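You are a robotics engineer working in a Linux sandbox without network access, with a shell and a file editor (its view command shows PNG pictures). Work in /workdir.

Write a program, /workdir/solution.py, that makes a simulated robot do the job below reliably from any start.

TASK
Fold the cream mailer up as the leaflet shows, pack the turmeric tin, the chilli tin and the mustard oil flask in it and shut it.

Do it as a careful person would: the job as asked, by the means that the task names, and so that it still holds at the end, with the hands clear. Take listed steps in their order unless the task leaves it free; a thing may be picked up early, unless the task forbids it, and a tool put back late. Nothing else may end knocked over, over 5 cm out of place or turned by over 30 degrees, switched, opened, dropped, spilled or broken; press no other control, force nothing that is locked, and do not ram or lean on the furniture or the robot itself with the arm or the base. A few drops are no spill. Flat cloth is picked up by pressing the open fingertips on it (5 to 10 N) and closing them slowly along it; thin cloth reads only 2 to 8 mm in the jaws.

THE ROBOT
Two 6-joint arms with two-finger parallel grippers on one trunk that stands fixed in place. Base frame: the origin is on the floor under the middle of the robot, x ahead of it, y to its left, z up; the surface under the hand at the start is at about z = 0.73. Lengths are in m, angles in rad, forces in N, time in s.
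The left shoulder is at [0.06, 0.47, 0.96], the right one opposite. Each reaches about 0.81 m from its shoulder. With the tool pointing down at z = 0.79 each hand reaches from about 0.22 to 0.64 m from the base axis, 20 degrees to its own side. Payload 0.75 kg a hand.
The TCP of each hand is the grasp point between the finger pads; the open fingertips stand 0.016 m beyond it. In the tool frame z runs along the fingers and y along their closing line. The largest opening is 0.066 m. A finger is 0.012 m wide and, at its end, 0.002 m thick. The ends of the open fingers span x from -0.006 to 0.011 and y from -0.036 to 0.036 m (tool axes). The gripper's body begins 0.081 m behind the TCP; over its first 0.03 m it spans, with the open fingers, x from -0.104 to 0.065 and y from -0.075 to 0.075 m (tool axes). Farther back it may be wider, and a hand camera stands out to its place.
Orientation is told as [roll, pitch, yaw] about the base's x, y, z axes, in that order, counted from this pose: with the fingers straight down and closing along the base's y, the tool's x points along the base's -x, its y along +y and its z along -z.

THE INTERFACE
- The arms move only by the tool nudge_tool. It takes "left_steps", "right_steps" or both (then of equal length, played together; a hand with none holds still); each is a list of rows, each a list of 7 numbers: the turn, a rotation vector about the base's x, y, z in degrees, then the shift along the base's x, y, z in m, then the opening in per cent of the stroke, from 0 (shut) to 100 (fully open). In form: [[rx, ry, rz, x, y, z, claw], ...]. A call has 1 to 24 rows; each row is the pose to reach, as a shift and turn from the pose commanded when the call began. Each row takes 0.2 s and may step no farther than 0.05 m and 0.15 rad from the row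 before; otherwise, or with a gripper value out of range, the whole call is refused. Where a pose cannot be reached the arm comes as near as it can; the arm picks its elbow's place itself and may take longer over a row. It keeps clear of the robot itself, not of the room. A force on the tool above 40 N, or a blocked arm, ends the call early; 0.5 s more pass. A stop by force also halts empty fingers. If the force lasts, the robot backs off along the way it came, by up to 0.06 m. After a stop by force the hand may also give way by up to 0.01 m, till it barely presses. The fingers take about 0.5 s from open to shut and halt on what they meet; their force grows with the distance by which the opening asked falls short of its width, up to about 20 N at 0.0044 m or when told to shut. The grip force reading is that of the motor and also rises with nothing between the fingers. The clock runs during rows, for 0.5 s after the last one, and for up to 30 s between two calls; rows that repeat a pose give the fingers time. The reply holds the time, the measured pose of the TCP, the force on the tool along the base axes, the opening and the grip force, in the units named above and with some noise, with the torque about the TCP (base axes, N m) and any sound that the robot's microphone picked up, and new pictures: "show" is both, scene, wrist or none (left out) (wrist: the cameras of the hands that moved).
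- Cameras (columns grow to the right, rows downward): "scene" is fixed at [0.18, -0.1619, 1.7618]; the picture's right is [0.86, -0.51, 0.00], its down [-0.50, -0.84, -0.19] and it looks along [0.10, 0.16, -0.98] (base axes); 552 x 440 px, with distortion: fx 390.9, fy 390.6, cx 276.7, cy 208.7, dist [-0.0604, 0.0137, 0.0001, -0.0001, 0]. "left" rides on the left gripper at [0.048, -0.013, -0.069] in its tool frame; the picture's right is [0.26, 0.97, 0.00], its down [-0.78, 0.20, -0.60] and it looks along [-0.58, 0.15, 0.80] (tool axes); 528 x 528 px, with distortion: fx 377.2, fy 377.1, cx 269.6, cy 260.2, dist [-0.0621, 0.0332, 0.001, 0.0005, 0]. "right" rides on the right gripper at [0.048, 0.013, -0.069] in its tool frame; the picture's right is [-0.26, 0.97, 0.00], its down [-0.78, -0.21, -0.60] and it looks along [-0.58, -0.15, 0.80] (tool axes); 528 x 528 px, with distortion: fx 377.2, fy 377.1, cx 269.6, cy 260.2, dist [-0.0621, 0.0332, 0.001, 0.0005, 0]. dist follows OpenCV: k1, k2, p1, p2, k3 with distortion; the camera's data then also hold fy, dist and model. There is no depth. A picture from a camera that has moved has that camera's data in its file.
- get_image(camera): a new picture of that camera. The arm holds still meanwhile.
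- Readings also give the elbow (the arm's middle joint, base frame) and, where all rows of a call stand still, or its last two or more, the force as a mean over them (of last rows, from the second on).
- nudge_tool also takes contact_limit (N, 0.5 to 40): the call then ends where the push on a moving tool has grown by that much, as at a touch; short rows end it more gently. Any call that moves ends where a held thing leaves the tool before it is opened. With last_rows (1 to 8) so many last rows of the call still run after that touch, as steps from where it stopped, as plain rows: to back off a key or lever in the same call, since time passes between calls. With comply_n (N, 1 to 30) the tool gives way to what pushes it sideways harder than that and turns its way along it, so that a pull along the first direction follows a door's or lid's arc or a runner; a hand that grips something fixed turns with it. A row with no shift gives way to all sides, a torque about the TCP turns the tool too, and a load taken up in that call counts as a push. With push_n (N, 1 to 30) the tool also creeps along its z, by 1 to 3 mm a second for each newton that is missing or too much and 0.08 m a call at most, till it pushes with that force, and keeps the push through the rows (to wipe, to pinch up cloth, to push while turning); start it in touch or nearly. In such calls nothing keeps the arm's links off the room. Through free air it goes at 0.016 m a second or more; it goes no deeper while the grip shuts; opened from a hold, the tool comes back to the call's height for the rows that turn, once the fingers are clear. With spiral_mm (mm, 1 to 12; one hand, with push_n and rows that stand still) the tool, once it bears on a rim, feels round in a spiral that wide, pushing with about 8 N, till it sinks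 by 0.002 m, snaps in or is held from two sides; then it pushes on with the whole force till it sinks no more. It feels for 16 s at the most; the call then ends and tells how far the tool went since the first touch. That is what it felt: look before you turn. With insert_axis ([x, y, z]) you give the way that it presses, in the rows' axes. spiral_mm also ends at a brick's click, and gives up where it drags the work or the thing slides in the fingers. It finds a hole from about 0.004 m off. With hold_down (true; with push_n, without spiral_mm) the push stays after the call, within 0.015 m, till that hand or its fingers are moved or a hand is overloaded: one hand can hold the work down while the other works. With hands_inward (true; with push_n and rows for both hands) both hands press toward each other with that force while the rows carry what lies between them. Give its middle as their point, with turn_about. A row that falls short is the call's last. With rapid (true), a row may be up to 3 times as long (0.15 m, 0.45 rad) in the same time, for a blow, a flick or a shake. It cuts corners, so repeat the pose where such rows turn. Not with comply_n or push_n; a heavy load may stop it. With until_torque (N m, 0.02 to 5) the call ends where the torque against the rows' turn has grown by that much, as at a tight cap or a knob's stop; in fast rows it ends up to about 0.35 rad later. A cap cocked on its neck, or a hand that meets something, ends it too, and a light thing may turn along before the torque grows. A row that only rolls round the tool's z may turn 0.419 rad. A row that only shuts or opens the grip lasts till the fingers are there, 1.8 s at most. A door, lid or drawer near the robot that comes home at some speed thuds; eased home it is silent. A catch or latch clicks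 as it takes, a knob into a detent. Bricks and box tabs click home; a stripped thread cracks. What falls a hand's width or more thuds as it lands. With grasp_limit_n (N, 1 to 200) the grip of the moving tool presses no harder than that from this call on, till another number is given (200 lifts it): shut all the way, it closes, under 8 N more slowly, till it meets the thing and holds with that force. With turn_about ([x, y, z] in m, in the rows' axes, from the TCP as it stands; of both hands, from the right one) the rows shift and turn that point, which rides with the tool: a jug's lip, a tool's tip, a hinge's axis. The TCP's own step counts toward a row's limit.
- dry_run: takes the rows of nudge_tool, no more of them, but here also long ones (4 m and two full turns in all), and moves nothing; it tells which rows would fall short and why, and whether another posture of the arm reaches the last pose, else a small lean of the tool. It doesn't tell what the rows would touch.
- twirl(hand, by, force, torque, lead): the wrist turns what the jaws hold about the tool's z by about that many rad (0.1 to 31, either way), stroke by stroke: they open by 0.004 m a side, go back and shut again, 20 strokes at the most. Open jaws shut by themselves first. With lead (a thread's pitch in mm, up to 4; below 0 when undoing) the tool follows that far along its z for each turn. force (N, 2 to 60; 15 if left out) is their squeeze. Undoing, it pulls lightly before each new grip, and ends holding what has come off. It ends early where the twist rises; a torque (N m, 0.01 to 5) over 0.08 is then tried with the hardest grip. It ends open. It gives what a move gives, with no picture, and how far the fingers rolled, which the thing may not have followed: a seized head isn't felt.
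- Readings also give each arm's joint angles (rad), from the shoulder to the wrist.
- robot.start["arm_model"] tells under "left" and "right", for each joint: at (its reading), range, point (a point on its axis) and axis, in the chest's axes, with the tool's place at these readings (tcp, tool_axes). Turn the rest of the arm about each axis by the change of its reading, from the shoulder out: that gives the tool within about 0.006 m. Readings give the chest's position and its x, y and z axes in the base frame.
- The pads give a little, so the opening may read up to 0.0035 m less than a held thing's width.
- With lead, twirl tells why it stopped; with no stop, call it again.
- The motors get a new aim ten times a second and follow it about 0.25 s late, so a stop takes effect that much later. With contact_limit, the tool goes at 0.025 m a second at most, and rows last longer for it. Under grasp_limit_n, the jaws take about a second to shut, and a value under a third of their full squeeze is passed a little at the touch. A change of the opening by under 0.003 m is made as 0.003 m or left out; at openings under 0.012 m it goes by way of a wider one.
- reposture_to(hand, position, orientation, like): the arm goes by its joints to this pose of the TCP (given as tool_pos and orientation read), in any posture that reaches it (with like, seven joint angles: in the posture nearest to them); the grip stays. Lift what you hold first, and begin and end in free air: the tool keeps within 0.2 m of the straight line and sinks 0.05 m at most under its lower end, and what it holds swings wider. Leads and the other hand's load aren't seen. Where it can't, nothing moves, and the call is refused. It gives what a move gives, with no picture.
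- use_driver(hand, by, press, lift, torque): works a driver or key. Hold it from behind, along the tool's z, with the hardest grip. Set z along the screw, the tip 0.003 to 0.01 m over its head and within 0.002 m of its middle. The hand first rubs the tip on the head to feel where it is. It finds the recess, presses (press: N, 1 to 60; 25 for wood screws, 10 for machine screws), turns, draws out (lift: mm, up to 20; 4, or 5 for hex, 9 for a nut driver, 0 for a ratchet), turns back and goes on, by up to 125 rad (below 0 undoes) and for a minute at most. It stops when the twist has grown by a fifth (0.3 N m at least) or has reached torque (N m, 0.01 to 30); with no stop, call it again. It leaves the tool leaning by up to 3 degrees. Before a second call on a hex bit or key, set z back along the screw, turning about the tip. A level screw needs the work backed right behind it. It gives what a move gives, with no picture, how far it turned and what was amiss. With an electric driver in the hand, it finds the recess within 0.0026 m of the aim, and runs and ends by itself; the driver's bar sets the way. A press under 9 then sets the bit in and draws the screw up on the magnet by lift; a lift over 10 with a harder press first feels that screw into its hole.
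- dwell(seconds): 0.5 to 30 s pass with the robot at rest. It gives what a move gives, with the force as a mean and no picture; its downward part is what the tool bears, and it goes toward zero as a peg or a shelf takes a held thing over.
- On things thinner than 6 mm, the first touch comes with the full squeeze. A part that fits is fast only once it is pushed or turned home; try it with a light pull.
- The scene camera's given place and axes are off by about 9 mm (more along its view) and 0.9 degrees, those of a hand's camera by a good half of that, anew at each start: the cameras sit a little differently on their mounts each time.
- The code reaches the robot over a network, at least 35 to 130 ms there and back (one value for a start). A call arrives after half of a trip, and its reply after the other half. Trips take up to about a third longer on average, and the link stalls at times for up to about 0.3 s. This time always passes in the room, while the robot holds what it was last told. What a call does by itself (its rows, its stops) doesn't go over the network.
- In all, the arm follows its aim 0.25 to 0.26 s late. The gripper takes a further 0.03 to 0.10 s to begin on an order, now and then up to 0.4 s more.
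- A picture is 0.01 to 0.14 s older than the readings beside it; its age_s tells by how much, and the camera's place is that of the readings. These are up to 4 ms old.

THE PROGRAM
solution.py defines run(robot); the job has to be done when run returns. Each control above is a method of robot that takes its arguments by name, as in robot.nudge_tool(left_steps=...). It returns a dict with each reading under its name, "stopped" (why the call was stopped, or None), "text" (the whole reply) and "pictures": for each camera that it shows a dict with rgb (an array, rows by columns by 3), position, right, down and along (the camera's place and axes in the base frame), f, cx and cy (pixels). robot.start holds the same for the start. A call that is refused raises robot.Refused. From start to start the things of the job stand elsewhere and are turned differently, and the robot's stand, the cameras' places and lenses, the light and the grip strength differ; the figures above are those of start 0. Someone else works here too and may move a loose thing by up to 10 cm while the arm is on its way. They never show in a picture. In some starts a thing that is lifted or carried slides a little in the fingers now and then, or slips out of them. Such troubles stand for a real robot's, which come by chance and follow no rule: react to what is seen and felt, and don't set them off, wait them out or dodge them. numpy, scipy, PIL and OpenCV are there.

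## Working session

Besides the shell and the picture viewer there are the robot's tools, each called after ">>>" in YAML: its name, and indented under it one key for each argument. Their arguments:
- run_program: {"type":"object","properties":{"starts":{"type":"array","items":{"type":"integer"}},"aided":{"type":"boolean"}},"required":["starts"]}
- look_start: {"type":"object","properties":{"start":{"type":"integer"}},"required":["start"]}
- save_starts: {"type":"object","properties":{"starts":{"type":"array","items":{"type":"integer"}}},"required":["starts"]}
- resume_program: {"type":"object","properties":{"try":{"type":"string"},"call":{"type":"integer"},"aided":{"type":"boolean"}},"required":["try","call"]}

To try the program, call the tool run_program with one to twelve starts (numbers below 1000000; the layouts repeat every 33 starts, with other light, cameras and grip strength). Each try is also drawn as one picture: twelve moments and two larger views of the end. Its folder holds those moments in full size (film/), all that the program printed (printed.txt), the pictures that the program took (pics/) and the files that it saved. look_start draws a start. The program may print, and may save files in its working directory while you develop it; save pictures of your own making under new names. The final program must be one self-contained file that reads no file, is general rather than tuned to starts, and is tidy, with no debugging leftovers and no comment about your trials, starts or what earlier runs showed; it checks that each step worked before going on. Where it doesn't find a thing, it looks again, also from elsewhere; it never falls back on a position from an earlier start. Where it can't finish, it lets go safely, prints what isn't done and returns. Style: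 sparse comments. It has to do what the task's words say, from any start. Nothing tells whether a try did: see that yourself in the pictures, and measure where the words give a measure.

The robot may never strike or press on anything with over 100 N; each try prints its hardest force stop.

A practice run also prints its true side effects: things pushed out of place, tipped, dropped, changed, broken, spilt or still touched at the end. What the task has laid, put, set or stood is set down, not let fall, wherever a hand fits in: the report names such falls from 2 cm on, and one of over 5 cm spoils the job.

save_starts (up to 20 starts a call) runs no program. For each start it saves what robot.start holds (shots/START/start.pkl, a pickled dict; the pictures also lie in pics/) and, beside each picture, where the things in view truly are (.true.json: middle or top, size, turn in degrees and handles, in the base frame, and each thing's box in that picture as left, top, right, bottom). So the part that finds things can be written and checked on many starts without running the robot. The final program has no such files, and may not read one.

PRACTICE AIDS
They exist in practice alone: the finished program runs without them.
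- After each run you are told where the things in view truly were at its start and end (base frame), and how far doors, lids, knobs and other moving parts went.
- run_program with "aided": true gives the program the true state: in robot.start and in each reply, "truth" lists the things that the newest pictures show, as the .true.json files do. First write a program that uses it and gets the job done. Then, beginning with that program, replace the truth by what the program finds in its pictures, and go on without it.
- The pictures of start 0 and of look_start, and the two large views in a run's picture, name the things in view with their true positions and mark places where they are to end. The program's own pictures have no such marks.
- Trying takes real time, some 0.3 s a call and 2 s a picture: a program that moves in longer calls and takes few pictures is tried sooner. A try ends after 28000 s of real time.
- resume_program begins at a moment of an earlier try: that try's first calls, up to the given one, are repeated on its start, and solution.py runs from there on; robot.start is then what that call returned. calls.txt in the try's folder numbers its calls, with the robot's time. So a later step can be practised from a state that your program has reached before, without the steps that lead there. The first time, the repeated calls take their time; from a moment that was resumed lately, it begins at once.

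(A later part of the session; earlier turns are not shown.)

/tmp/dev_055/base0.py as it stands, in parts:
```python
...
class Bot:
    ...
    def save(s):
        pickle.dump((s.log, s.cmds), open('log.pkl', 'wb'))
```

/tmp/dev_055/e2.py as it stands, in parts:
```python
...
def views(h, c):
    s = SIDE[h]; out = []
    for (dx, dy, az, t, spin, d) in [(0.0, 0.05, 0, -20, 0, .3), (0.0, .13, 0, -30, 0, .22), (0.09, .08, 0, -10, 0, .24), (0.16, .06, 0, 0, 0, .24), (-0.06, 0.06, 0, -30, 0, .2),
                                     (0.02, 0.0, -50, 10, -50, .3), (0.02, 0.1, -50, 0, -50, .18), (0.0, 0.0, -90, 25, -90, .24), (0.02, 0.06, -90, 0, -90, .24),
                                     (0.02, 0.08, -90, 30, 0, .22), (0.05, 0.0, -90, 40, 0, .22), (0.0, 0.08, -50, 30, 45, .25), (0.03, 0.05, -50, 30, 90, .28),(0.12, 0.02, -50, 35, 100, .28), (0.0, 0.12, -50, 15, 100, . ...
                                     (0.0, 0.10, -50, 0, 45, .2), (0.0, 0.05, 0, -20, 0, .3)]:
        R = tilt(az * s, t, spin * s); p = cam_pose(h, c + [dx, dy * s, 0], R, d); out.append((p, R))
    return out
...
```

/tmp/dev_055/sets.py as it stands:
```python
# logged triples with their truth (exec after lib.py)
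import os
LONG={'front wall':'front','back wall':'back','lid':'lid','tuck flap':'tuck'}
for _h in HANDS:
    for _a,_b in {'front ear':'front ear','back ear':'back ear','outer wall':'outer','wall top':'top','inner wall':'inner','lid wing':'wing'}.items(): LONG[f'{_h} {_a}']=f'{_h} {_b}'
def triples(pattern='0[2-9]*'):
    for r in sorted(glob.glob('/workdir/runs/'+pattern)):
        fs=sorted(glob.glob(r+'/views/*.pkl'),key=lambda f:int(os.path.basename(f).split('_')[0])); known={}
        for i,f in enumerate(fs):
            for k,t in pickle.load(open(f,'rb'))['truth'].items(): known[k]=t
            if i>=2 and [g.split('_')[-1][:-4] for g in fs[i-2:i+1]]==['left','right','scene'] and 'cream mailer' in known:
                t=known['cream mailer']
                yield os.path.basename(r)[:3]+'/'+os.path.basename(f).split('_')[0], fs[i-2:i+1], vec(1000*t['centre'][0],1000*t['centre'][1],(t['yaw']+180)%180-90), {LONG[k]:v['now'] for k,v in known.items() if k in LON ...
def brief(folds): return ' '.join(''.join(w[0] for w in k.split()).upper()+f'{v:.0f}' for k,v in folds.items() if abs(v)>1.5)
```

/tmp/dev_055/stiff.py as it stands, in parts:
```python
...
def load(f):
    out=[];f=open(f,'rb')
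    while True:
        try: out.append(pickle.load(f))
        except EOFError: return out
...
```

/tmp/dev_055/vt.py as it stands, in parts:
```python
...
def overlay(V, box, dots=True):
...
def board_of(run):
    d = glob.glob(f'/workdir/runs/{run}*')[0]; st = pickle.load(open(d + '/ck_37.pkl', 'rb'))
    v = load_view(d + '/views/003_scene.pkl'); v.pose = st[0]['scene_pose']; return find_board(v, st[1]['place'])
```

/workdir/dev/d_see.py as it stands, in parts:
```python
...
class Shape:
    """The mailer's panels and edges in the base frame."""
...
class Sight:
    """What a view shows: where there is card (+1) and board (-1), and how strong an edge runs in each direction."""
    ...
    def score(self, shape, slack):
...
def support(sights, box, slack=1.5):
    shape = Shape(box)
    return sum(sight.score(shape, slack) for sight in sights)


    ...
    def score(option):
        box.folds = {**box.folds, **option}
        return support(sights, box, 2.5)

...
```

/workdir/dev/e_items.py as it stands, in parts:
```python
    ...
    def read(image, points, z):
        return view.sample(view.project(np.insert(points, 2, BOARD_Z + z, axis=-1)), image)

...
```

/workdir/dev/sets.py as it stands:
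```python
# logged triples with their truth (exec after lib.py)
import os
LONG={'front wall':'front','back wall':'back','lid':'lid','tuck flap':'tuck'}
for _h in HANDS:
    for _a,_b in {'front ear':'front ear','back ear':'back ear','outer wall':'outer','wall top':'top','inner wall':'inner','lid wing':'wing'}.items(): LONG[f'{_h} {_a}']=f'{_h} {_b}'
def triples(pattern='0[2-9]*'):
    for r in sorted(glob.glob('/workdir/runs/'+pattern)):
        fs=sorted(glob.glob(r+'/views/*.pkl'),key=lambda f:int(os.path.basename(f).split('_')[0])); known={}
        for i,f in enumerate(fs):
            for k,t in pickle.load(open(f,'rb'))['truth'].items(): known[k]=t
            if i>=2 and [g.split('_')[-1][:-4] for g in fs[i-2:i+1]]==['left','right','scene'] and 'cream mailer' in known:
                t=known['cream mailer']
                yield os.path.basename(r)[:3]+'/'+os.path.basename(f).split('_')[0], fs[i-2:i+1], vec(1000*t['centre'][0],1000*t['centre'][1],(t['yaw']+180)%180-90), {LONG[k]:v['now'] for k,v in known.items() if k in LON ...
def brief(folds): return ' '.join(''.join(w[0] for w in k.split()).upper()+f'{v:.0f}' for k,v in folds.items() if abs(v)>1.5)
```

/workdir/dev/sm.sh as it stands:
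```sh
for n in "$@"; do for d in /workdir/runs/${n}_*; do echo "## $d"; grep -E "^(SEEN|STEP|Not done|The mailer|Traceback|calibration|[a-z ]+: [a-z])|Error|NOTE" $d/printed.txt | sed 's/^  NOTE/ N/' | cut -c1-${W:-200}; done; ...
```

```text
truly, at the start (base frame, m): cream mailer middle [0.298, -0.02, 0.743], turned -90.0 degrees; turmeric tin middle [0.287, 0.242, 0.755], turned 150.0 degrees; cream mailer inside top [0.302, -0.02, 0.744], turned -90.0 degrees; chilli tin middle [0.461, 0.164, 0.755], turned 131.0 degrees; mustard oil flask middle [0.352, -0.388, 0.752], turned -15.0 degrees; cream mailer right wall top middle [0.298, -0.165, 0.743], turned to -0.0 degrees (shut 90.0, open 0.0); cream mailer right outer wall middle [0.298, -0.137, 0.743], turned to 0.0 degrees (shut 90.0, open 0.0); cream mailer right inner wall middle [0.298, -0.193, 0.743], turned to -0.0 degrees (shut 90.0, open 0.0); cream mailer right back ear middle [0.373, -0.13, 0.743], turned to 0.0 degrees (shut 90.0, open 0.0); cream mailer right front ear middle [0.223, -0.13, 0.743], turned to -0.0 degrees (shut 90.0, open 0.0); cream mailer left inner wall middle [0.298, 0.153, 0.743], turned to -0.0 degrees (shut 90.0, open 0.0); cream mailer right lid wing middle [0.452, -0.122, 0.743], turned to 0.0 degrees (shut 90.0, open 0.0); cream mailer left wall top middle [0.298, 0.125, 0.743], turned to -0.0 degrees (shut 90.0, open 0.0); cream mailer back wall middle [0.375, -0.02, 0.743], turned to -0.0 degrees (shut 90.0, open 0.0); cream mailer left outer wall middle [0.298, 0.097, 0.743], turned to 0.0 degrees (shut 90.0, open 0.0); blue styling board middle [0.363, -0.02, 0.736], turned -90.0 degrees
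truly, at the end (base frame, m): cream mailer right wall top middle [0.344, -0.101, 0.795], turned to 95.7 degrees (shut 90.0, open 0.0); cream mailer left wall top middle [0.333, 0.076, 0.795], turned to 95.7 degrees (shut 90.0, open 0.0); cream mailer right outer wall middle [0.344, -0.104, 0.769], turned to 89.5 degrees (shut 90.0, open 0.0); cream mailer right lid wing middle [0.343, -0.094, 0.774], turned to 93.0 degrees (shut 90.0, open 0.0); cream mailer left outer wall middle [0.333, 0.078, 0.769], turned to 89.5 degrees (shut 90.0, open 0.0); cream mailer right inner wall middle [0.344, -0.099, 0.769], turned to 83.5 degrees (shut 90.0, open 0.0); cream mailer left lid wing middle [0.333, 0.068, 0.774], turned to 93.0 degrees (shut 90.0, open 0.0); cream mailer left inner wall middle [0.334, 0.073, 0.769], turned to 83.5 degrees (shut 90.0, open 0.0); cream mailer lid middle [0.339, -0.013, 0.793], turned to 90.8 degrees (shut 90.0, open 0.0); cream mailer front wall middle [0.287, -0.016, 0.769], turned to 89.0 degrees (shut 90.0, open 0.0); cream mailer tuck flap middle [0.289, -0.016, 0.768], turned to 88.8 degrees (shut 90.0, open 0.0); cream mailer back wall middle [0.389, -0.01, 0.769], turned to 91.5 degrees (shut 90.0, open 0.0); blue styling board middle [0.363, -0.02, 0.736], turned -90.0 degrees; red towel middle [0.521, 0.478, 0.755], its own corners [[0.614, 0.406, 0.731], [0.507, 0.498, 0.731], [0.471, 0.412, 0.731], [0.602, 0.522, 0.731]], 21% lying open; mailer leaflet middle [0.72, 0.021, 0.863], turned -101.0 degrees
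truly, parts that move: cream mailer right wall top turns from 90 (shut) to 0 (open) degrees: -0 at the start, -0 to 97.6 on the way, 95.7 at the end; cream mailer right outer wall turns from 90 (shut) to 0 (open) degrees: 0 at the start, 0 to 90.8 on the way, 89.5 at the end; cream mailer right inner wall turns from 90 (shut) to 0 (open) degrees: -0 at the start, -0 to 108.3 on the way, 83.5 at the end; cream mailer right back ear turns from 90 (shut) to 0 (open) degrees: 0 at the start, -0.9 to 172 on the way, 89.4 at the end; cream mailer right front ear turns from 90 (shut) to 0 (open) degrees: -0 at the start, -33.2 to 162.4 on the way, 89.4 at the end; cream mailer left inner wall turns from 90 (shut) to 0 (open) degrees: -0 at the start, -1.1 to 106.1 on the way, 83.5 at the end; cream mailer right lid wing turns from 90 (shut) to 0 (open) degrees: 0 at the start, -7.9 to 166 on the way, 93 at the end; cream mailer left wall top turns from 90 (shut) to 0 (open) degrees: -0 at the start, -1.4 to 103.1 on the way, 95.7 at the end
                                                                                                                                                                                                                                                                                                                                                                                                                                                                                                                                                                                                                                                                                                                                                                                                                                                                                                                                                                                                                                                                                                                                                                                                                                                                                                                                                                                                     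                                                                                                                                                                                                                                                                                                                                                                                                                                                                                                                                                                                                                                                                                                                                                                                                                                                                                                                                                                                                                                                                                                                                                                                           end

start 177: the program ran to its end; ended at 767 s after 335 calls; force stops 0; side effects: none; picture: runs/072_start177/film.png
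truly, at the start (base frame, m): cream mailer middle [0.348, -0.02, 0.743], turned -90.0 degrees; turmeric tin middle [0.402, 0.213, 0.755], turned 58.0 degrees; cream mailer inside top [0.352, -0.02, 0.744], turned -90.0 degrees; chilli tin middle [0.559, 0.23, 0.755], turned 90.0 degrees; mustard oil flask middle [0.467, -0.211, 0.752], turned 143.0 degrees; cream mailer front wall middle [0.271, -0.02, 0.743], turned to 0.0 degrees (shut 90.0, open 0.0); cream mailer right front ear middle [0.273, -0.13, 0.743], turned to -0.0 degrees (shut 90.0, open 0.0); cream mailer right outer wall middle [0.348, -0.137, 0.743], turned to 0.0 degrees (shut 90.0, open 0.0); cream mailer right wall top middle [0.348, -0.165, 0.743], turned to -0.0 degrees (shut 90.0, open 0.0); cream mailer left inner wall middle [0.348, 0.153, 0.743], turned to -0.0 degrees (shut 90.0, open 0.0); cream mailer right inner wall middle [0.348, -0.193, 0.743], turned to -0.0 degrees (shut 90.0, open 0.0); cream mailer left wall top middle [0.348, 0.125, 0.743], turned to -0.0 degrees (shut 90.0, open 0.0); cream mailer back wall middle [0.425, -0.02, 0.743], turned to -0.0 degrees (shut 90.0, open 0.0); cream mailer right back ear middle [0.423, -0.13, 0.743], turned to 0.0 degrees (shut 90.0, open 0.0); blue styling board middle [0.413, -0.02, 0.736], turned -90.0 degrees; cream mailer left front ear middle [0.273, 0.091, 0.743], turned to -0.0 degrees (shut 90.0, open 0.0)
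truly, at the end (base frame, m): cream mailer right wall top middle [0.326, -0.105, 0.795], turned to 95.8 degrees (shut 90.0, open 0.0); cream mailer left wall top middle [0.329, 0.073, 0.795], turned to 95.7 degrees (shut 90.0, open 0.0); cream mailer right outer wall middle [0.326, -0.107, 0.769], turned to 89.5 degrees (shut 90.0, open 0.0); cream mailer right lid wing middle [0.325, -0.097, 0.774], turned to 92.7 degrees (shut 90.0, open 0.0); cream mailer right inner wall middle [0.326, -0.102, 0.769], turned to 83.4 degrees (shut 90.0, open 0.0); cream mailer left outer wall middle [0.329, 0.075, 0.769], turned to 89.5 degrees (shut 90.0, open 0.0); cream mailer left lid wing middle [0.328, 0.066, 0.774], turned to 93.7 degrees (shut 90.0, open 0.0); cream mailer left inner wall middle [0.329, 0.07, 0.769], turned to 83.4 degrees (shut 90.0, open 0.0); cream mailer lid middle [0.327, -0.016, 0.793], turned to 90.4 degrees (shut 90.0, open 0.0); cream mailer back wall middle [0.378, -0.017, 0.769], turned to 91.4 degrees (shut 90.0, open 0.0); cream mailer tuck flap middle [0.278, -0.015, 0.769], turned to 89.1 degrees (shut 90.0, open 0.0); cream mailer front wall middle [0.276, -0.015, 0.769], turned to 89.0 degrees (shut 90.0, open 0.0); blue styling board middle [0.413, -0.02, 0.736], turned -90.0 degrees; red towel middle [0.571, 0.478, 0.755], its own corners [[0.664, 0.406, 0.731], [0.557, 0.498, 0.731], [0.521, 0.412, 0.731], [0.651, 0.523, 0.731]], 21% lying open
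truly, parts that move: cream mailer front wall turns from 90 (shut) to 0 (open) degrees: 0 at the start, 0 to 147.8 on the way, 89 at the end; cream mailer right front ear turns from 90 (shut) to 0 (open) degrees: -0 at the start, -24.3 to 164.8 on the way, 89.4 at the end; cream mailer right outer wall turns from 90 (shut) to 0 (open) degrees: 0 at the start, 0 to 90.8 on the way, 89.5 at the end; cream mailer right wall top turns from 90 (shut) to 0 (open) degrees: -0 at the start, -0 to 97.6 on the way, 95.8 at the end; cream mailer left inner wall turns from 90 (shut) to 0 (open) degrees: -0 at the start, -0.2 to 105.9 on the way, 83.4 at the end; cream mailer right inner wall turns from 90 (shut) to 0 (open) degrees: -0 at the start, -0 to 107.2 on the way, 83.4 at the end; cream mailer left wall top turns from 90 (shut) to 0 (open) degrees: -0 at the start, -1.4 to 103.2 on the way, 95.7 at the end; cream mailer back wall turns from 90 (shut) to 0 (open) degrees: -0 at the start, -0.1 to 144.7 on the way, 91.4 at the end
                                                                                                                                                                                                                                                                                                                                                                                                                                                                                                                                                                                                                                                                                                                                                                                                                                                                                                                                                                                                                                                                                                                                                                                                                                                                                                                                                                                                            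                                                                                                                                                                                                                                                                                                                                                                                                                                                                                                                                                                                                                                                                                                                                                                                                                                                                                                                                                                                                                                                                                                                                                                                    end

start 178: the program ran to its end; ended at 795 s after 345 calls; force stops 0; side effects: none; picture: runs/072_start178/film.png
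truly, at the start (base frame, m): cream mailer middle [0.348, -0.12, 0.743], turned -90.0 degrees; turmeric tin middle [0.326, 0.19, 0.755], turned 124.0 degrees; cream mailer inside top [0.352, -0.12, 0.744], turned -90.0 degrees; chilli tin middle [0.552, 0.222, 0.755], turned -127.0 degrees; mustard oil flask middle [0.353, -0.387, 0.752], turned -80.0 degrees; cream mailer right outer wall middle [0.348, -0.237, 0.743], turned to 0.0 degrees (shut 90.0, open 0.0); cream mailer right back ear middle [0.423, -0.23, 0.743], turned to 0.0 degrees (shut 90.0, open 0.0); cream mailer right wall top middle [0.348, -0.265, 0.743], turned to -0.0 degrees (shut 90.0, open 0.0); cream mailer back wall middle [0.425, -0.12, 0.743], turned to -0.0 degrees (shut 90.0, open 0.0); cream mailer left inner wall middle [0.348, 0.053, 0.743], turned to -0.0 degrees (shut 90.0, open 0.0); blue styling board middle [0.413, -0.12, 0.736], turned -90.0 degrees; cream mailer right inner wall middle [0.348, -0.293, 0.743], turned to -0.0 degrees (shut 90.0, open 0.0); cream mailer left wall top middle [0.348, 0.025, 0.743], turned to -0.0 degrees (shut 90.0, open 0.0); cream mailer right front ear middle [0.273, -0.23, 0.743], turned to -0.0 degrees (shut 90.0, open 0.0); cream mailer front wall middle [0.271, -0.12, 0.743], turned to 0.0 degrees (shut 90.0, open 0.0); cream mailer left outer wall middle [0.348, -0.003, 0.743], turned to 0.0 degrees (shut 90.0, open 0.0)
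truly, at the end (base frame, m): cream mailer right wall top middle [0.344, -0.104, 0.795], turned to 88.6 degrees (shut 90.0, open 0.0); cream mailer left wall top middle [0.34, 0.073, 0.795], turned to 96.6 degrees (shut 90.0, open 0.0); cream mailer right outer wall middle [0.344, -0.106, 0.769], turned to 89.5 degrees (shut 90.0, open 0.0); cream mailer right lid wing middle [0.342, -0.098, 0.774], turned to 91.2 degrees (shut 90.0, open 0.0); cream mailer left outer wall middle [0.34, 0.076, 0.769], turned to 89.5 degrees (shut 90.0, open 0.0); cream mailer left lid wing middle [0.34, 0.066, 0.774], turned to 91.9 degrees (shut 90.0, open 0.0); cream mailer right inner wall middle [0.343, -0.101, 0.77], turned to 90.6 degrees (shut 90.0, open 0.0); cream mailer left inner wall middle [0.34, 0.07, 0.769], turned to 82.6 degrees (shut 90.0, open 0.0); blue styling board middle [0.413, -0.12, 0.736], turned -90.0 degrees; cream mailer lid middle [0.342, -0.015, 0.793], turned to 90.8 degrees (shut 90.0, open 0.0); cream mailer front wall middle [0.291, -0.016, 0.769], turned to 89.0 degrees (shut 90.0, open 0.0); cream mailer tuck flap middle [0.293, -0.016, 0.768], turned to 88.8 degrees (shut 90.0, open 0.0); cream mailer back wall middle [0.392, -0.015, 0.769], turned to 91.5 degrees (shut 90.0, open 0.0); red towel middle [0.571, 0.378, 0.755], its own corners [[0.664, 0.306, 0.731], [0.557, 0.398, 0.731], [0.521, 0.312, 0.731], [0.652, 0.422, 0.731]], 21% lying open; mailer leaflet middle [0.761, -0.098, 0.863], turned -88.0 degrees
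truly, parts that move: cream mailer right outer wall turns from 90 (shut) to 0 (open) degrees: 0 at the start, 0 to 90.7 on the way, 89.5 at the end; cream mailer right back ear turns from 90 (shut) to 0 (open) degrees: 0 at the start, -1 to 167.1 on the way, 90 at the end; cream mailer right wall top turns from 90 (shut) to 0 (open) degrees: -0 at the start, -0.6 to 90 on the way, 88.6 at the end; cream mailer back wall turns from 90 (shut) to 0 (open) degrees: -0 at the start, -0 to 145.1 on the way, 91.5 at the end; cream mailer left inner wall turns from 90 (shut) to 0 (open) degrees: -0 at the start, -0.7 to 107.1 on the way, 82.6 at the end; cream mailer right inner wall turns from 90 (shut) to 0 (open) degrees: -0 at the start, -0.8 to 106.7 on the way, 90.6 at the end; cream mailer left wall top turns from 90 (shut) to 0 (open) degrees: -0 at the start, -1.3 to 103.2 on the way, 96.6 at the end; cream mailer right front ear turns from 90 (shut) to 0 (open) degrees: -0 at the start, -27.7 to 161.2 on the way, 89.5 at the end
                                                                                                                                                                                                                                                                                                                                                                                                                                                                                                                                                                                                                                                                                                                                                                                                                                                                                                                                                                                                                                                                                                                                                                                                                                                                                                                                                                                                       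                                                                                                                                                                                                                                                                                                                                                                                                                                                                                                                                                                                                                                                                                                                                                                                                                                                                                                                                                                                                                                                                                                                                                                                         end
```

```bash
cd /workdir; sed "s/'//g" runs/072_start171/printed.txt | cut -c1-210 | tail -n +18 | head -90
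```

```text
rest t60 L [2,169,198] g66 F[1,1,2] R [0,170,198] g66 F[0,0,2] [34]
SEEN[37] t60 399,-21,0.0 (398,-20,0,tilt0) t:84,256 c:192,275 m:43,-279
STEP fold the front wall
fold_front t66 L [25,30,16] g0 F[-3,3,2] R [-112,21,47] g66 F[-4,-4,0] [38]
bite t68 L [23,33,5] g0 F[-1,4,31] R [-112,23,0] g66 F[-2,-4,8] [39]
bite t70 L [23,32,6] g0 F[6,4,29] R [-101,22,0] g66 F[-14,-6,7] [40]
bite t71 L [23,32,6] g0 F[7,3,28] R [-92,22,30] g66 F[-9,1,1] [41]
let_go t72 L [23,32,6] g0 F[-1,2,28] R [-113,19,14] g66 F[1,1,1] [42]
bite t73 L [23,32,6] g0 F[-1,1,27] R [-109,23,0] g66 F[-3,-5,3] [43]
bite t75 L [23,32,6] g0 F[2,3,28] R [-99,22,0] g66 F[-11,-6,4] [44]
bite t77 L [23,32,5] g0 F[2,1,25] R [-62,23,45] g66 F[-6,-5,0] [45]
fold_front t79 L [23,33,6] g0 F[4,-3,29] R [-15,45,27] g30 F[-7,-9,7] [46]
fold_front t90 L [23,33,6] g0 F[3,0,29] R [-13,44,25] g30 F[-5,-4,4] [47]
fold_front t91 L [21,31,37] g0 F[-1,1,-2] R [-66,43,85] g30 F[1,0,-3] [48]
rest t95 L [0,171,197] g66 F[5,-2,-2] R [0,171,196] g66 F[4,2,-1] [49]
SEEN[52] t95 398,-19,0.2 (397,-18,0,tilt0) FW87/87 LFE-3/-8 RFE-3/-8 t:86,254 c:194,273 m:43,-281
STEP fold the back wall
crease_bac t101 L [1,170,197] g66 F[4,-2,-1] R [-52,49,32] g30 F[-2,-2,3] [53]
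crease_bac t102 L [1,170,197] g66 F[2,-2,-2] R [-51,47,33] g1 F[-2,-1,2] [54]
crease_bac t104 L [55,170,197] g66 F[2,0,-2] R [-52,49,32] g1 F[1,2,-1] [55]
crease_bac t107 L [84,82,5] g0 F[-5,6,22] R [-52,49,32] g1 F[1,1,-2] [56]
crease_bac t110 L [84,82,5] g0 F[-4,4,20] R [23,49,104] g1 F[-6,-4,0] [57]
crease_bac t114 L [85,81,5] g0 F[-3,4,21] R [24,49,104] g1 F[-6,-4,0] [58]
crease_bac t118 L [-14,155,5] g0 F[-1,3,26] R [-52,47,32] g1 F[3,4,-1] [59]
crease_bac t121 L [-14,155,5] g0 F[0,3,27] R [-55,107,89] g30 F[3,3,-3] [60]
fold_back t124 L [-14,155,5] g0 F[1,0,26] R [185,93,21] g0 F[-7,-3,2] [61]
fold_back t127 L [-13,155,5] g0 F[0,2,27] R [71,98,120] g0 F[6,0,2] [62]
fold_back t129 L [-13,155,5] g0 F[0,1,27] R [21,-46,41] g0 F[2,2,3] [63]
fold_back t131 L [-14,155,5] g0 F[0,2,26] R [17,-45,30] g0 F[6,5,3] [64]
fold_back t141 L [-14,155,5] g0 F[-1,2,26] R [16,-44,31] g0 F[4,2,0] [65]
fold_back t144 L [-14,155,5] g0 F[-1,2,25] R [79,40,214] g0 F[-1,-1,-2] [66]
fold_back t145 L [-13,153,60] g0 F[0,2,-3] R [32,138,224] g0 F[4,2,0] [67]
rest t148 L [1,169,196] g66 F[3,-2,-2] R [1,170,196] g66 F[4,0,-2] [68]
SEEN[71] t148 340,-16,-0.2 (339,-15,0,tilt0) FW77 BW82 LFE-3/-8 RFE-2/-8 t:144,251 c:252,272 m:104,-283
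STEP fold the front wall
fold_front t156 L [31,29,22] g0 F[-1,3,6] R [-72,21,96] g66 F[-4,-6,0] [72]
bite t158 L [35,32,18] g0 F[-3,11,33] R [-71,20,43] g66 F[0,1,2] [73]
bite t159 L [36,35,14] g0 F[-1,8,32] R [-65,24,39] g66 F[-4,-5,1] [74]
bite t161 L [35,35,14] g0 F[-1,8,29] R [-61,22,44] g66 F[-3,1,-3] [75]
  NOTE 76 nudge_tool [stops so far: 1, the hardest at 43 N, stopped in row 5 (left hand): the force on the tool passed its limit at 43 N (the readings are from after the stop); the commanded pose is now the mea
fold_front t162 L [39,36,13] g0 F[2,4,6] R [-47,38,43] g35 F[-2,-5,4] [76]
fold the front wall: a move ended early: stopped in row 5 (left hand): the force on the tool passed its limit at 43 N (the readings are from after the stop); the commanded pose is now the measured one
  NOTE 77 nudge_tool [stops so far: 1, the hardest at 43 N]
withdraw t164 L [38,36,13] g12 F[2,0,2] R [-30,37,44] g47 F[0,1,-1] [77]
  NOTE 78 nudge_tool [stops so far: 1, the hardest at 43 N]
withdraw t167 L [34,36,119] g25 F[-1,1,-2] R [-31,37,154] g60 F[1,0,-3] [78]
  NOTE 79 nudge_tool [stops so far: 1, the hardest at 43 N]
rest t170 L [-6,170,194] g66 F[4,-3,-2] R [1,168,197] g66 F[4,2,-1] [79]
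  NOTE 80 reposture_to [stops so far: 1, the hardest at 43 N]
  NOTE 81 reposture_to [stops so far: 1, the hardest at 43 N]
  NOTE 85 nudge_tool [stops so far: 1, the hardest at 43 N]
rest t177 L [-3,170,197] g66 F[-3,2,0] R [4,170,197] g66 F[4,2,-1] [85]
SEEN[88] t177 328,-46,-1.1 (327,-45,-1,tilt0) FW87 BW38 L52 LFE-5/-6 LLW3/3 RFE-3/-8 t:150,283 c:258,305 m:119,-252
STEP move the mailer back
  NOTE 89 nudge_tool [stops so far: 1, the hardest at 43 N]
hold_front t184 L [-2,169,197] g66 F[-2,1,0] R [-58,11,27] g24 F[-2,-2,2] [89]
  NOTE 90 nudge_tool [stops so far: 1, the hardest at 43 N]
hold_front t186 L [-2,168,198] g66 F[-1,1,1] R [-52,10,26] g1 F[-1,-3,0] [90]
  NOTE 91 nudge_tool [stops so far: 1, the hardest at 43 N]
move_tray t187 L [-11,143,198] g66 F[0,1,0] R [-51,10,26] g1 F[-3,-5,2] [91]
  NOTE 92 nudge_tool [stops so far: 1, the hardest at 43 N]
leave_fron t189 L [-11,143,198] g66 F[-1,1,1] R [-57,10,24] g24 F[2,4,-2] [92]
  NOTE 93 nudge_tool [stops so far: 1, the hardest at 43 N]
leave_fron t190 L [-11,143,198] g66 F[-2,1,0] R [-56,45,133] g24 F[1,3,-2] [93]
  NOTE 94 nudge_tool [stops so far: 1, the hardest at 43 N]
rest t193 L [0,170,197] g66 F[3,-2,-1] R [-1,170,197] g65 F[3,2,-1] [94]
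SEEN[97] t193 340,-20,0.1 (338,-20,0,tilt0) FW87 BW39 L52 LFE-6/-6 LLW3/3 RFE-2/-8 t:145,254 c:253,275 m:102,-280
STEP fold the back wall
  NOTE 98 nudge_tool [stops so far: 1, the hardest at 43 N]
fold_back t199 L [-14,158,5] g0 F[-7,13,31] R [-1,170,197] g65 F[3,2,-2] [98]
  NOTE 99 nudge_tool [stops so far: 1, the hardest at 43 N]
fold_back t202 L [-14,158,5] g0 F[-4,7,30] R [186,92,21] g0 F[-7,-3,2] [99]
  NOTE 100 nudge_tool [stops so far: 1, the hardest at 43 N]
fold_back t205 L [-14,157,5] g0 F[-2,6,30] R [67,96,118] g0 F[5,3,-1] [100]
  NOTE 101 nudge_tool [stops so far: 1, the hardest at 43 N]
fold_back t208 L [-14,157,5] g0 F[-4,7,31] R [31,-46,47] g0 F[8,-1,12] [101]
  NOTE 102 nudge_tool [stops so far: 1, the hardest at 43 N]
fold_back t208 L [-14,157,5] g0 F[-3,8,30] R [30,-46,48] g0 F[8,0,11] [102]
  NOTE 103 dwell [stops so far: 1, the hardest at 43 N]
fold_back t219 L [-14,157,5] g0 F[-4,7,32] R [30,-45,48] g0 F[7,-2,11] [103]
  NOTE 104 nudge_tool [stops so far: 1, the hardest at 43 N]
fold_back t222 L [-14,157,5] g0 F[-2,4,28] R [80,39,211] g0 F[1,0,-2] [104]
  NOTE 105 nudge_tool [stops so far: 1, the hardest at 43 N]
fold_back t223 L [-12,154,60] g0 F[0,0,-2] R [31,139,224] g0 F[4,3,-1] [105]
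  NOTE 106 nudge_tool [stops so far: 1, the hardest at 43 N]
rest t226 L [0,169,197] g66 F[3,-2,-3] R [0,169,196] g66 F[5,2,-1] [106]
SEEN[109] t226 341,-22,0.4 (340,-21,0,tilt0) FW75 BW59 L75 TF-2/-3 LFE-2/-6 LLW3/3 RFE-2/-8 t:145,255 c:253,275 m:100,-279
STEP fold the front wall
  NOTE 110 nudge_tool [stops so far: 1, the hardest at 43 N]
fold_front t235 L [25,29,15] g0 F[-2,2,2] R [-72,20,98] g66 F[-2,-6,1] [110]
```

View /workdir/runs/072_start171/film.png

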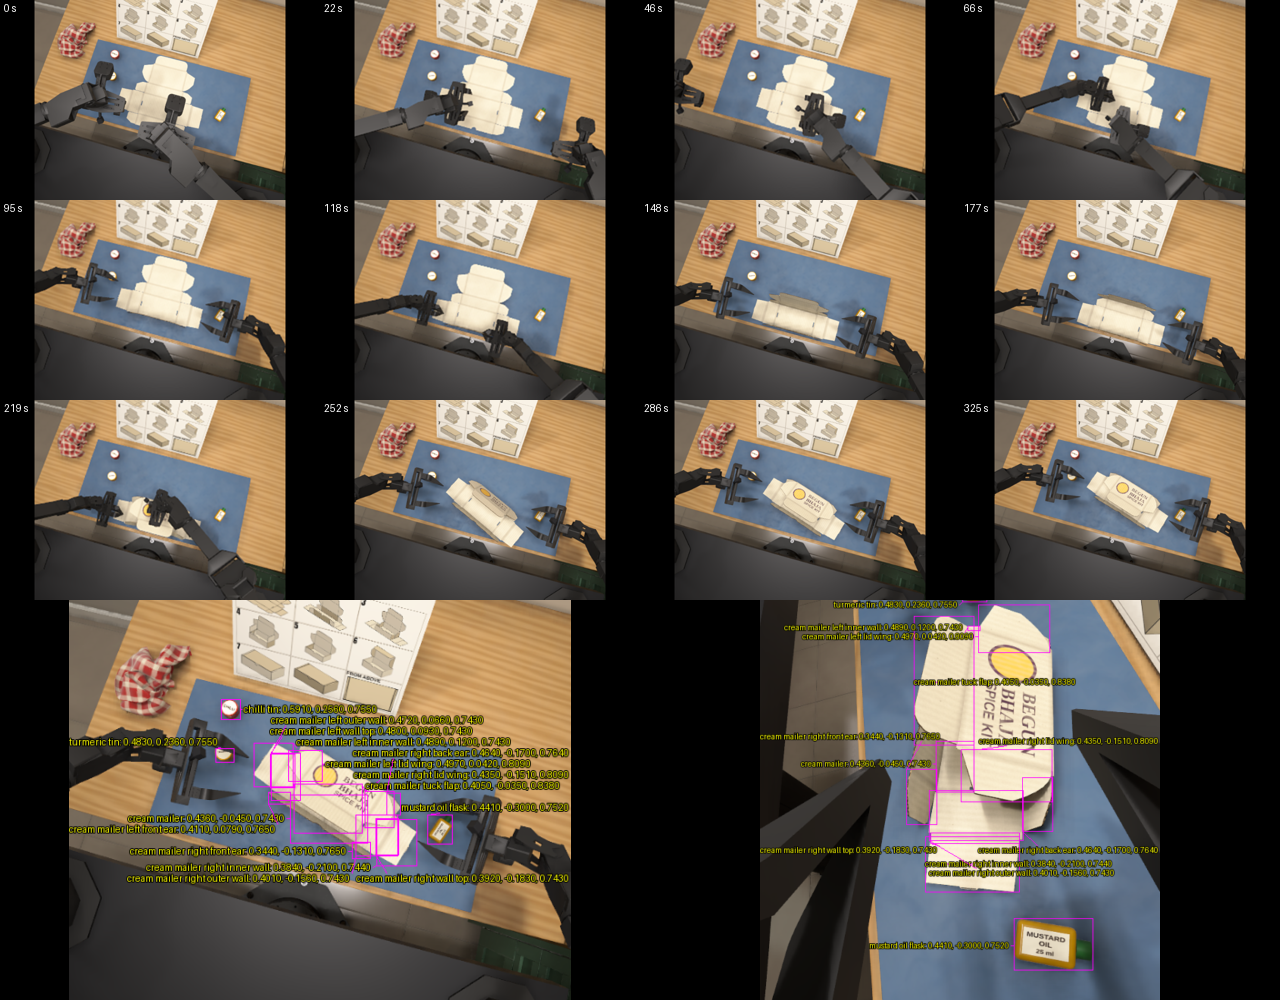

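```bash
cd /workdir; for d in runs/05[2-7]_* runs/067_* runs/07[0-2]_*; do echo -n "$d: "; grep -A400 -m1 "STEP fold the back wall" $d/printed.txt | grep -m1 SEEN | cut -c1-90; done; for s in 166 169 172 173 176 177 178; do echo "## $s"; grep -E "^(STEP|Not done|The mailer|Traceback|[a-z ]+: [a-z])" runs/072_start$s/printed.txt | sed 's/STEP //; s/the //' | tr '\n' ';' ; echo; done
```

```text
runs/052_start0: SEEN[78] t151 333,-16,-0.2 (335,-17,-1,tilt0) FW86 BW84 LFE-3/-9 RFE-3/-9 t:-2,295 c:131,3
runs/052_start3: runs/053_start0: runs/054_start14: SEEN[78] t152 331,-113,0.0 (336,-110,0,tilt0) FW48 BW83 LFE0/-10 RFE-0/-10 t:80,302/86,305
runs/054_start3: SEEN[96] t190 331,-68,-1.6 (332,-63,-1,tilt0) FW87 BW83 LFE-3/-9 RFE-3/-9 t:-22,237 c:93,2
runs/055_start10: runs/055_start14: SEEN[71] t137 329,-116,0.3 (334,-113,0,tilt0) FW86 BW83 LFE-3/-8 RFE-3/-8 t:85,305 c:239,1
runs/055_start28: runs/055_start5: SEEN[89] t166 332,-120,-1.0 (333,-116,-1,tilt0) FW87 BW84 LFE-3/-10 RFE-3/-10 t:23,339 c:1
runs/056_start22: runs/057_start38: SEEN[80] t166 339,-117,-0.5 (340,-113,0,tilt0) FW86 BW83 LFE-3/-10 RFE-2/-10 t:23,338 c:13
runs/057_start43: SEEN[125] t265 343,-14,-0.0 (344,-16,0,tilt0) FW87 BW83 LFE-3/-12 RFE-3/-12 t:-51,286 c:91
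runs/057_start47: SEEN[71] t145 340,-116,-0.2 (343,-114,0,tilt0) FW86 BW82 LFE-3/-12 RFE-3/-12 t:71,305 c:22
runs/057_start61: SEEN[107] t227 339,-65,-0.6 (337,-65,0,tilt0) FW86 BW82 LFE-3/-10 RFE-3/-10 t:-38,266 c:12
runs/067_start101: SEEN[98] t204 341,-116,-0.3 (341,-115,0,tilt0) FW88 BW82 LFE-3/-11 RFE-3/-11 t:91,318 c:29
runs/067_start109: SEEN[116] t233 339,-13,-0.4 (342,-13,0,tilt0) FW87 BW83 LFE-3/-11 RFE-3/-11 t:-51,284 c:12
runs/067_start121: runs/067_start128: SEEN[97] t190 335,-60,-0.0 (328,-63,-1,tilt0) FW86 BW83 LFE-3/-10 RFE-3/-10 t:-50,236 c:89
runs/070_start108: SEEN[79] t158 340,-14,0.5 (343,-15,0,tilt0) FW87 BW83 LFE-3/-10 RFE-3/-10 t:37,379 c:167,3
runs/070_start114: SEEN[71] t139 338,-12,-0.2 (331,-13,0,tilt0) FW86 BW82 LFE-3/-9 RFE-3/-9 t:-50,229/-58,227
runs/070_start130: SEEN[80] t165 340,-45,-0.4 (344,-42,0,tilt0) FW87 BW83 LFE-3/-8 RFE-3/-8 t:-3,315 c:132,32
runs/070_start154: SEEN[146] t271 313,-22,-0.8 (312,-21,0,tilt0) FW86/87 LFE-6/-7 RFE-7/-7 t:-35,333 c:116,28
runs/071_start154: SEEN[169] t306 311,-21,-0.2 (310,-20,0,tilt0) FW86 BW83 LFE-6/-7 RFE-7/-7 t:-29,332 c:122,
runs/072_start166: SEEN[71] t146 343,-15,-0.1 (340,-17,0,tilt0) FW87 BW83 LFE-3/-10 RFE-3/-10 t:-6,262 c:185,
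runs/072_start169: SEEN[78] t154 337,-63,0.1 (331,-65,0,tilt0) FW87 BW82 LFE-3/-12 RFE-3/-12 t:34,331 c:151,1
runs/072_start171: SEEN[71] t148 340,-16,-0.2 (339,-15,0,tilt0) FW77 BW82 LFE-3/-8 RFE-2/-8 t:144,251 c:252,2
runs/072_start172: SEEN[71] t142 341,-16,0.3 (339,-15,0,tilt0) FW88 BW82 LFE-3/-11 RFE-3/-11 t:124,281 c:278,
runs/072_start173: SEEN[71] t142 340,-65,-0.1 (339,-63,0,tilt0) FW88 BW82 LFE-3/-12 RFE-3/-12 t:7,248 c:150,1
runs/072_start176: SEEN[96] t196 340,-10,0.6 (345,-12,1,tilt0) FW89 BW82 LFE-3/-14 RFE-3/-14 t:-55,254 c:120,
runs/072_start177: SEEN[116] t235 341,-15,-0.2 (341,-15,0,tilt0) FW87 BW83 LFE-3/-10 RFE-3/-10 t:65,274 c:218
runs/072_start178: SEEN[80] t162 341,-116,-0.2 (339,-114,0,tilt0) FW87 BW84 LFE-3/-12 RFE-3/-12 t:-12,305 c:2
## 166
fold front wall;fold back wall;fold right ears;fold left ears;raise left side;raise right side;roll right side;roll left side;pack turmeric tin;pack chilli tin;pack mustard oil flask;fold tuck flap;fold right wing;fold left wing;shut lid;The mailer is folded, packed and shut.;
## 169
shift blank;fold front wall;fold back wall;fold right ears;fold left ears;raise left side;raise right side;roll right side;roll left side;move tray;pack turmeric tin;pack chilli tin;pack mustard oil flask;fold tuck flap;fold right wing;fold left wing;shut lid;The mailer is folded, packed and shut.;
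## 172
fold front wall;fold back wall;fold right ears;fold left ears;raise left side;raise right side;raise right side;roll right side;roll left side;pack turmeric tin;pack chilli tin;pack chilli tin: the chilli tin is not where it was;pack chilli tin;pack mustard oil flask;fold tuck flap;fold right wing;fold left wing;shut lid;The mailer is folded, packed and shut.;
## 173
fold front wall;fold back wall;fold right ears;fold left ears;raise left side;raise right side;raise right side;roll right side;roll left side;move tray;pack turmeric tin;pack chilli tin;pack mustard oil flask;fold tuck flap;fold right wing;fold left wing;shut lid;The mailer is folded, packed and shut.;
## 176
set chilli tin aside;shift blank;fold front wall;fold back wall;fold right ears;fold left ears;raise left side;raise left side;raise right side;roll right side;roll left side;pack turmeric tin;pack chilli tin;pack mustard oil flask;fold tuck flap;fold right wing;fold left wing;shut lid;The mailer is folded, packed and shut.;
## 177
set turmeric tin aside;find turmeric tin;set mustard oil flask aside;fold front wall;fold back wall;fold right ears;fold left ears;raise left side;raise right side;roll right side;roll left side;pack turmeric tin;pack chilli tin;pack mustard oil flask;fold tuck flap;fold right wing;fold left wing;shut lid;The mailer is folded, packed and shut.;
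## 178
find turmeric tin;fold front wall;fold back wall;fold right ears;fold left ears;raise left side;raise left side;raise right side;raise right side;roll right side;roll left side;move tray;pack turmeric tin;pack chilli tin;pack mustard oil flask;fold tuck flap;fold right wing;fold left wing;shut lid;The mailer is folded, packed and shut.;
```

```bash
cd /workdir; ls runs/072_start171/views | head -50 | tr '\n' ' '; ls runs/072_start171/film; grep -B2 -A14 -m1 "STEP fold the back" runs/072_start172/printed.txt | cut -c1-150
```

```text
003_scene.pkl 005_left.pkl 007_left.pkl 009_left.pkl 011_left.pkl 013_left.pkl 015_left.pkl 017_left.pkl 020_right.pkl 022_right.pkl 024_right.pkl 026_right.pkl 028_right.pkl 030_right.pkl 032_right.pkl 035_left.pkl 036_right.pkl 037_scene.pkl 050_left.pkl 051_right.pkl 052_scene.pkl 069_left.pkl 070_right.pkl 071_scene.pkl 082_left.pkl 083_right.pkl 084_scene.pkl 086_left.pkl 087_right.pkl 088_scene.pkl 095_left.pkl 096_right.pkl 097_scene.pkl 107_left.pkl 108_right.pkl 109_scene.pkl 117_left.pkl 118_right.pkl 119_scene.pkl 121_left.pkl 122_right.pkl 123_scene.pkl 132_left.pkl 133_right.pkl 134_scene.pkl 136_left.pkl 137_right.pkl 138_scene.pkl 147_left.pkl 148_right.pkl 00_0s.png
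01_22s.png
02_46s.png
03_66s.png
04_95s.png
05_118s.png
06_148s.png
07_177s.png
08_219s.png
09_252s.png
10_286s.png
11_325s.png
rest t91 L [-1,169,194] g66 F[4,-2,-1] R [0,171,195] g66 F[5,2,-2] [49]
SEEN[52] t91 398,-18,0.3 (396,-17,0,tilt0) FW88/88 LFE-3/-11 RFE-3/-11 t:67,283 c:220,244 m:32,-343
STEP fold the back wall
crease_bac t96 L [1,168,194] g66 F[3,-1,-2] R [-49,47,29] g30 F[-3,-2,2] [53]
crease_bac t98 L [1,168,194] g66 F[2,0,-2] R [-49,45,29] g1 F[-1,-2,2] [54]
crease_bac t100 L [54,168,194] g66 F[2,-1,-1] R [-52,47,30] g1 F[3,2,-4] [55]
crease_bac t103 L [83,82,5] g0 F[-6,8,21] R [-52,47,30] g1 F[3,2,-3] [56]
crease_bac t106 L [84,81,5] g0 F[-5,6,20] R [23,48,103] g1 F[-6,-2,1] [57]
crease_bac t109 L [84,81,5] g0 F[-2,4,21] R [24,48,103] g1 F[-5,-3,1] [58]
crease_bac t114 L [-13,156,5] g0 F[-3,5,25] R [-51,47,31] g1 F[3,3,-2] [59]
crease_bac t115 L [-13,155,5] g0 F[-2,3,27] R [-54,102,91] g30 F[2,3,-1] [60]
fold_back t119 L [-13,155,5] g0 F[-2,2,28] R [186,92,21] g0 F[-7,-2,1] [61]
fold_back t121 L [-13,155,5] g0 F[-2,3,28] R [70,97,117] g0 F[6,3,-1] [62]
fold_back t124 L [-13,155,5] g0 F[-1,2,28] R [19,-45,41] g0 F[2,1,2] [63]
fold_back t125 L [-13,155,5] g0 F[-1,4,28] R [16,-44,32] g0 F[4,2,4] [64]
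fold_back t135 L [-13,155,5] g0 F[-2,3,28] R [15,-44,31] g0 F[4,1,1] [65]
fold_back t138 L [-13,155,5] g0 F[-1,3,29] R [80,40,212] g0 F[0,0,-2] [66]
```

```bash
cd /workdir; python3 - <<'E'
import pickle
for n in ('050_left','051_right','052_scene','069_left','070_right','071_scene'):
    v=pickle.load(open(f'runs/072_start171/views/{n}.pkl','rb'))
    print(n,{k:(t['centre'],t.get('now')) for k,t in v['truth'].items() if 'front' in k or k=='cream mailer'})
E
cat dev/vt.py | head -60; cat dev/reg.py | head -60
```

```text
050_left {'cream mailer': ([0.397, -0.018, 0.743], None), 'front wall': ([0.345, -0.018, 0.769], 87.3), 'right front ear': ([0.342, -0.129, 0.767], -8.2), 'left front ear': ([0.341, 0.092, 0.767], -8.2)}
051_right {'cream mailer': ([0.397, -0.018, 0.743], None), 'front wall': ([0.345, -0.018, 0.769], 87.3), 'right front ear': ([0.342, -0.129, 0.767], -8.2), 'left front ear': ([0.341, 0.092, 0.767], -8.2)}
052_scene {'cream mailer': ([0.397, -0.018, 0.743], None), 'front wall': ([0.345, -0.018, 0.769], 87.3), 'right front ear': ([0.342, -0.129, 0.767], -8.2), 'left front ear': ([0.341, 0.092, 0.767], -8.2)}
069_left {'cream mailer': ([0.339, -0.015, 0.743], None), 'right front ear': ([0.283, -0.125, 0.767], -8.2), 'left front ear': ([0.284, 0.095, 0.767], -8.2)}
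070_right {'cream mailer': ([0.339, -0.015, 0.743], None), 'right front ear': ([0.283, -0.125, 0.767], -8.2), 'left front ear': ([0.284, 0.095, 0.767], -8.2)}
071_scene {'cream mailer': ([0.339, -0.015, 0.743], None), 'right front ear': ([0.283, -0.125, 0.767], -8.2), 'left front ear': ([0.284, 0.095, 0.767], -8.2)}
# helpers to replay a survey offline (exec after lib.py, sets.py)
import time
def ck(run, n):
    _, ex, _ = pickle.load(open(glob.glob(f'/workdir/runs/{run}*/ck_{n}.pkl')[0], 'rb')); b = Box(ex['place']); b.folds.update(ex['folds']); b.locked = set(ex['locked']); return b
def views(run, n):
    d = glob.glob(f'/workdir/runs/{run}*/views')[0]
    return [load_view(f'{d}/{n - 2 + i:03d}_{c}.pkl') for i, c in enumerate(('left', 'right', 'scene'))]
def overlay(V, box, dots=True):
    ims = []
    for v in V:
        s = Sight(v, BD); sc = 1.5 if v.hand else 3.5
        im = cv2.resize(v.rgb, None, fx=sc, fy=sc, interpolation=cv2.INTER_CUBIC); k, uv, step, way = s.trace(Shape(box))
        for p in uv if dots else (): cv2.circle(im, tuple(np.round(((p + .5) * sc - .5) * 16).astype(int)), 18, (255, 0, 0), -1, cv2.LINE_AA, 4)
        c = (v.project(box.point(20, 0, 40)) * sc).astype(int); x = int(np.clip(c[0] - 260, 0, im.shape[1] - 520)); y = int(np.clip(c[1] - 260, 0, im.shape[0] - 520))
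        ims.append(im[y:y + 520, x:x + 520])
    return np.hstack(ims)
def save(*rows): cv2.imwrite('/tmp/a.png', np.vstack(rows)[..., ::-1])
def board_of(run):
    d = glob.glob(f'/workdir/runs/{run}*')[0]; st = pickle.load(open(d + '/ck_37.pkl', 'rb'))
    v = load_view(d + '/views/003_scene.pkl'); v.pose = st[0]['scene_pose']; return find_board(v, st[1]['place'])
# replay the surveys of full runs: python3 dev/reg.py RUN...
for f in ('lib','sets','vt'): exec(open(f'/workdir/dev/{f}.py').read())
def hoped_of(name):
    h = 'left' if 'left' in name else 'right'
    for key, v in {'front wall': {'front': 87}, 'back wall': {'back': 85}, 'ears': {f'{h} front ear': 90, f'{h} back ear': 90}, 'raise': {f'{h} outer': 27, f'{h} top': 38},
                   'roll': {f'{h} {p}': 90 for p in ('outer', 'top', 'inner')}, 'tuck': {'tuck': 76}, 'wing': {f'{h} wing': 93}, 'shut': {'lid': 90}}.items():
        if key in name: return v
    return {}
def surveys(run):
    last, step = None, ''
    for l in open(glob.glob(f'/workdir/runs/{run}*/printed.txt')[0]):
        if l.startswith('STEP'): step = l[5:].strip()
        if l.startswith('SEEN'):
            n = int(l[5:l.index(']')])
            if last: yield last, n, step
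            last = n
if __name__ == '__main__':
  for run in sys.argv[1:]:
    BD = board_of(run)
    for last, n, step in surveys(run):
        if not glob.glob(f'/workdir/runs/{run}*/ck_{n}.pkl'): continue
        V = views(run, n); b = ck(run, last); old = ck(run, n); t = time.time()
        if np.linalg.norm(old.place - b.place) > 20: b.place = old.place + [4, -4, 1]
        share = fit_box(V, BD, b, hoped_of(step)); T = {}
        for v in V: T.update({LONG[k]: x['now'] for k, x in v.d['truth'].items() if k in LONG and 'now' in x})
        tot = lambda f, k: f.get(k, np.nan) + (f.get(k[:-3] + 'inner', np.nan) if k.endswith('top') else 0)
        print(run[:3], n, step[:18], f'{time.time() - t:.1f}s {share:.2f}', (b.place - old.place).round(1), 'TRUTH', brief({k: tot(b.folds, k) - tot(T, k) for k in T if not k.endswith('inner') and abs(tot(b.folds, k) - tot(T, k)) > 3}),
              'OLD', brief({k: tot(b.folds, k) - tot(old.folds, k) for k in b.folds if not k.endswith('inner') and abs(tot(b.folds, k) - tot(old.folds, k)) > 3}))
```

```bash
cd /workdir; cat dev/lib.py | head -30; cat > /tmp/v1.py <<'E'
for f in ('lib','sets','vt'): exec(open(f'/workdir/dev/{f}.py').read())
run='072_start171'; BD=board_of(run)
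V=views(run,71); b=ck(run,71)
print(b.place,b.folds['front'])
S=[Sight(v,BD) for v in V]
r1=overlay(V,b)
for f in range(70,96,2):
    b.folds['front']=f; sh=Shape(b); print(f,[round(s.score(sh,1.5)) for s in S], round(support(S,b)))
b.folds['front']=87
save(r1,overlay(V,b))
E
python3 /tmp/v1.py
```

```text
import sys, glob, pickle
src = ''.join(open(f).read() for f in sorted(glob.glob('/workdir/dev/[a-h]_*.py')))
exec(src)
np.set_printoptions(precision=2, suppress=True, linewidth=170)
def load_view(f):
    d = pickle.load(open(f, 'rb'))
    v = View(dict(rgb=d['rgb'], f=d['K'][0, 0], fy=d['K'][1, 1], cx=d['K'][0, 2], cy=d['K'][1, 2], dist=d['dist']), d['pose'])
    v.d = d; v.hand = None if d['cam'] == 'scene' else Pose(*d['hands'][d['cam']])
    return v
[339.7  -16.29  -0.2 ] 76.78094885526738
70 [14096, 13377, 8159] 35632
72 [14107, 13390, 8151] 35648
74 [14141, 13434, 8151] 35726
76 [14237, 13482, 8125] 35843
78 [14294, 13482, 8121] 35897
80 [14290, 13462, 8102] 35854
82 [14265, 13415, 8130] 35810
84 [14200, 13455, 8104] 35758
86 [14203, 13444, 8080] 35728
88 [14179, 13419, 7998] 35596
90 [14142, 13376, 7970] 35488
92 [14049, 13275, 7976] 35300
94 [13959, 13189, 7968] 35116
```

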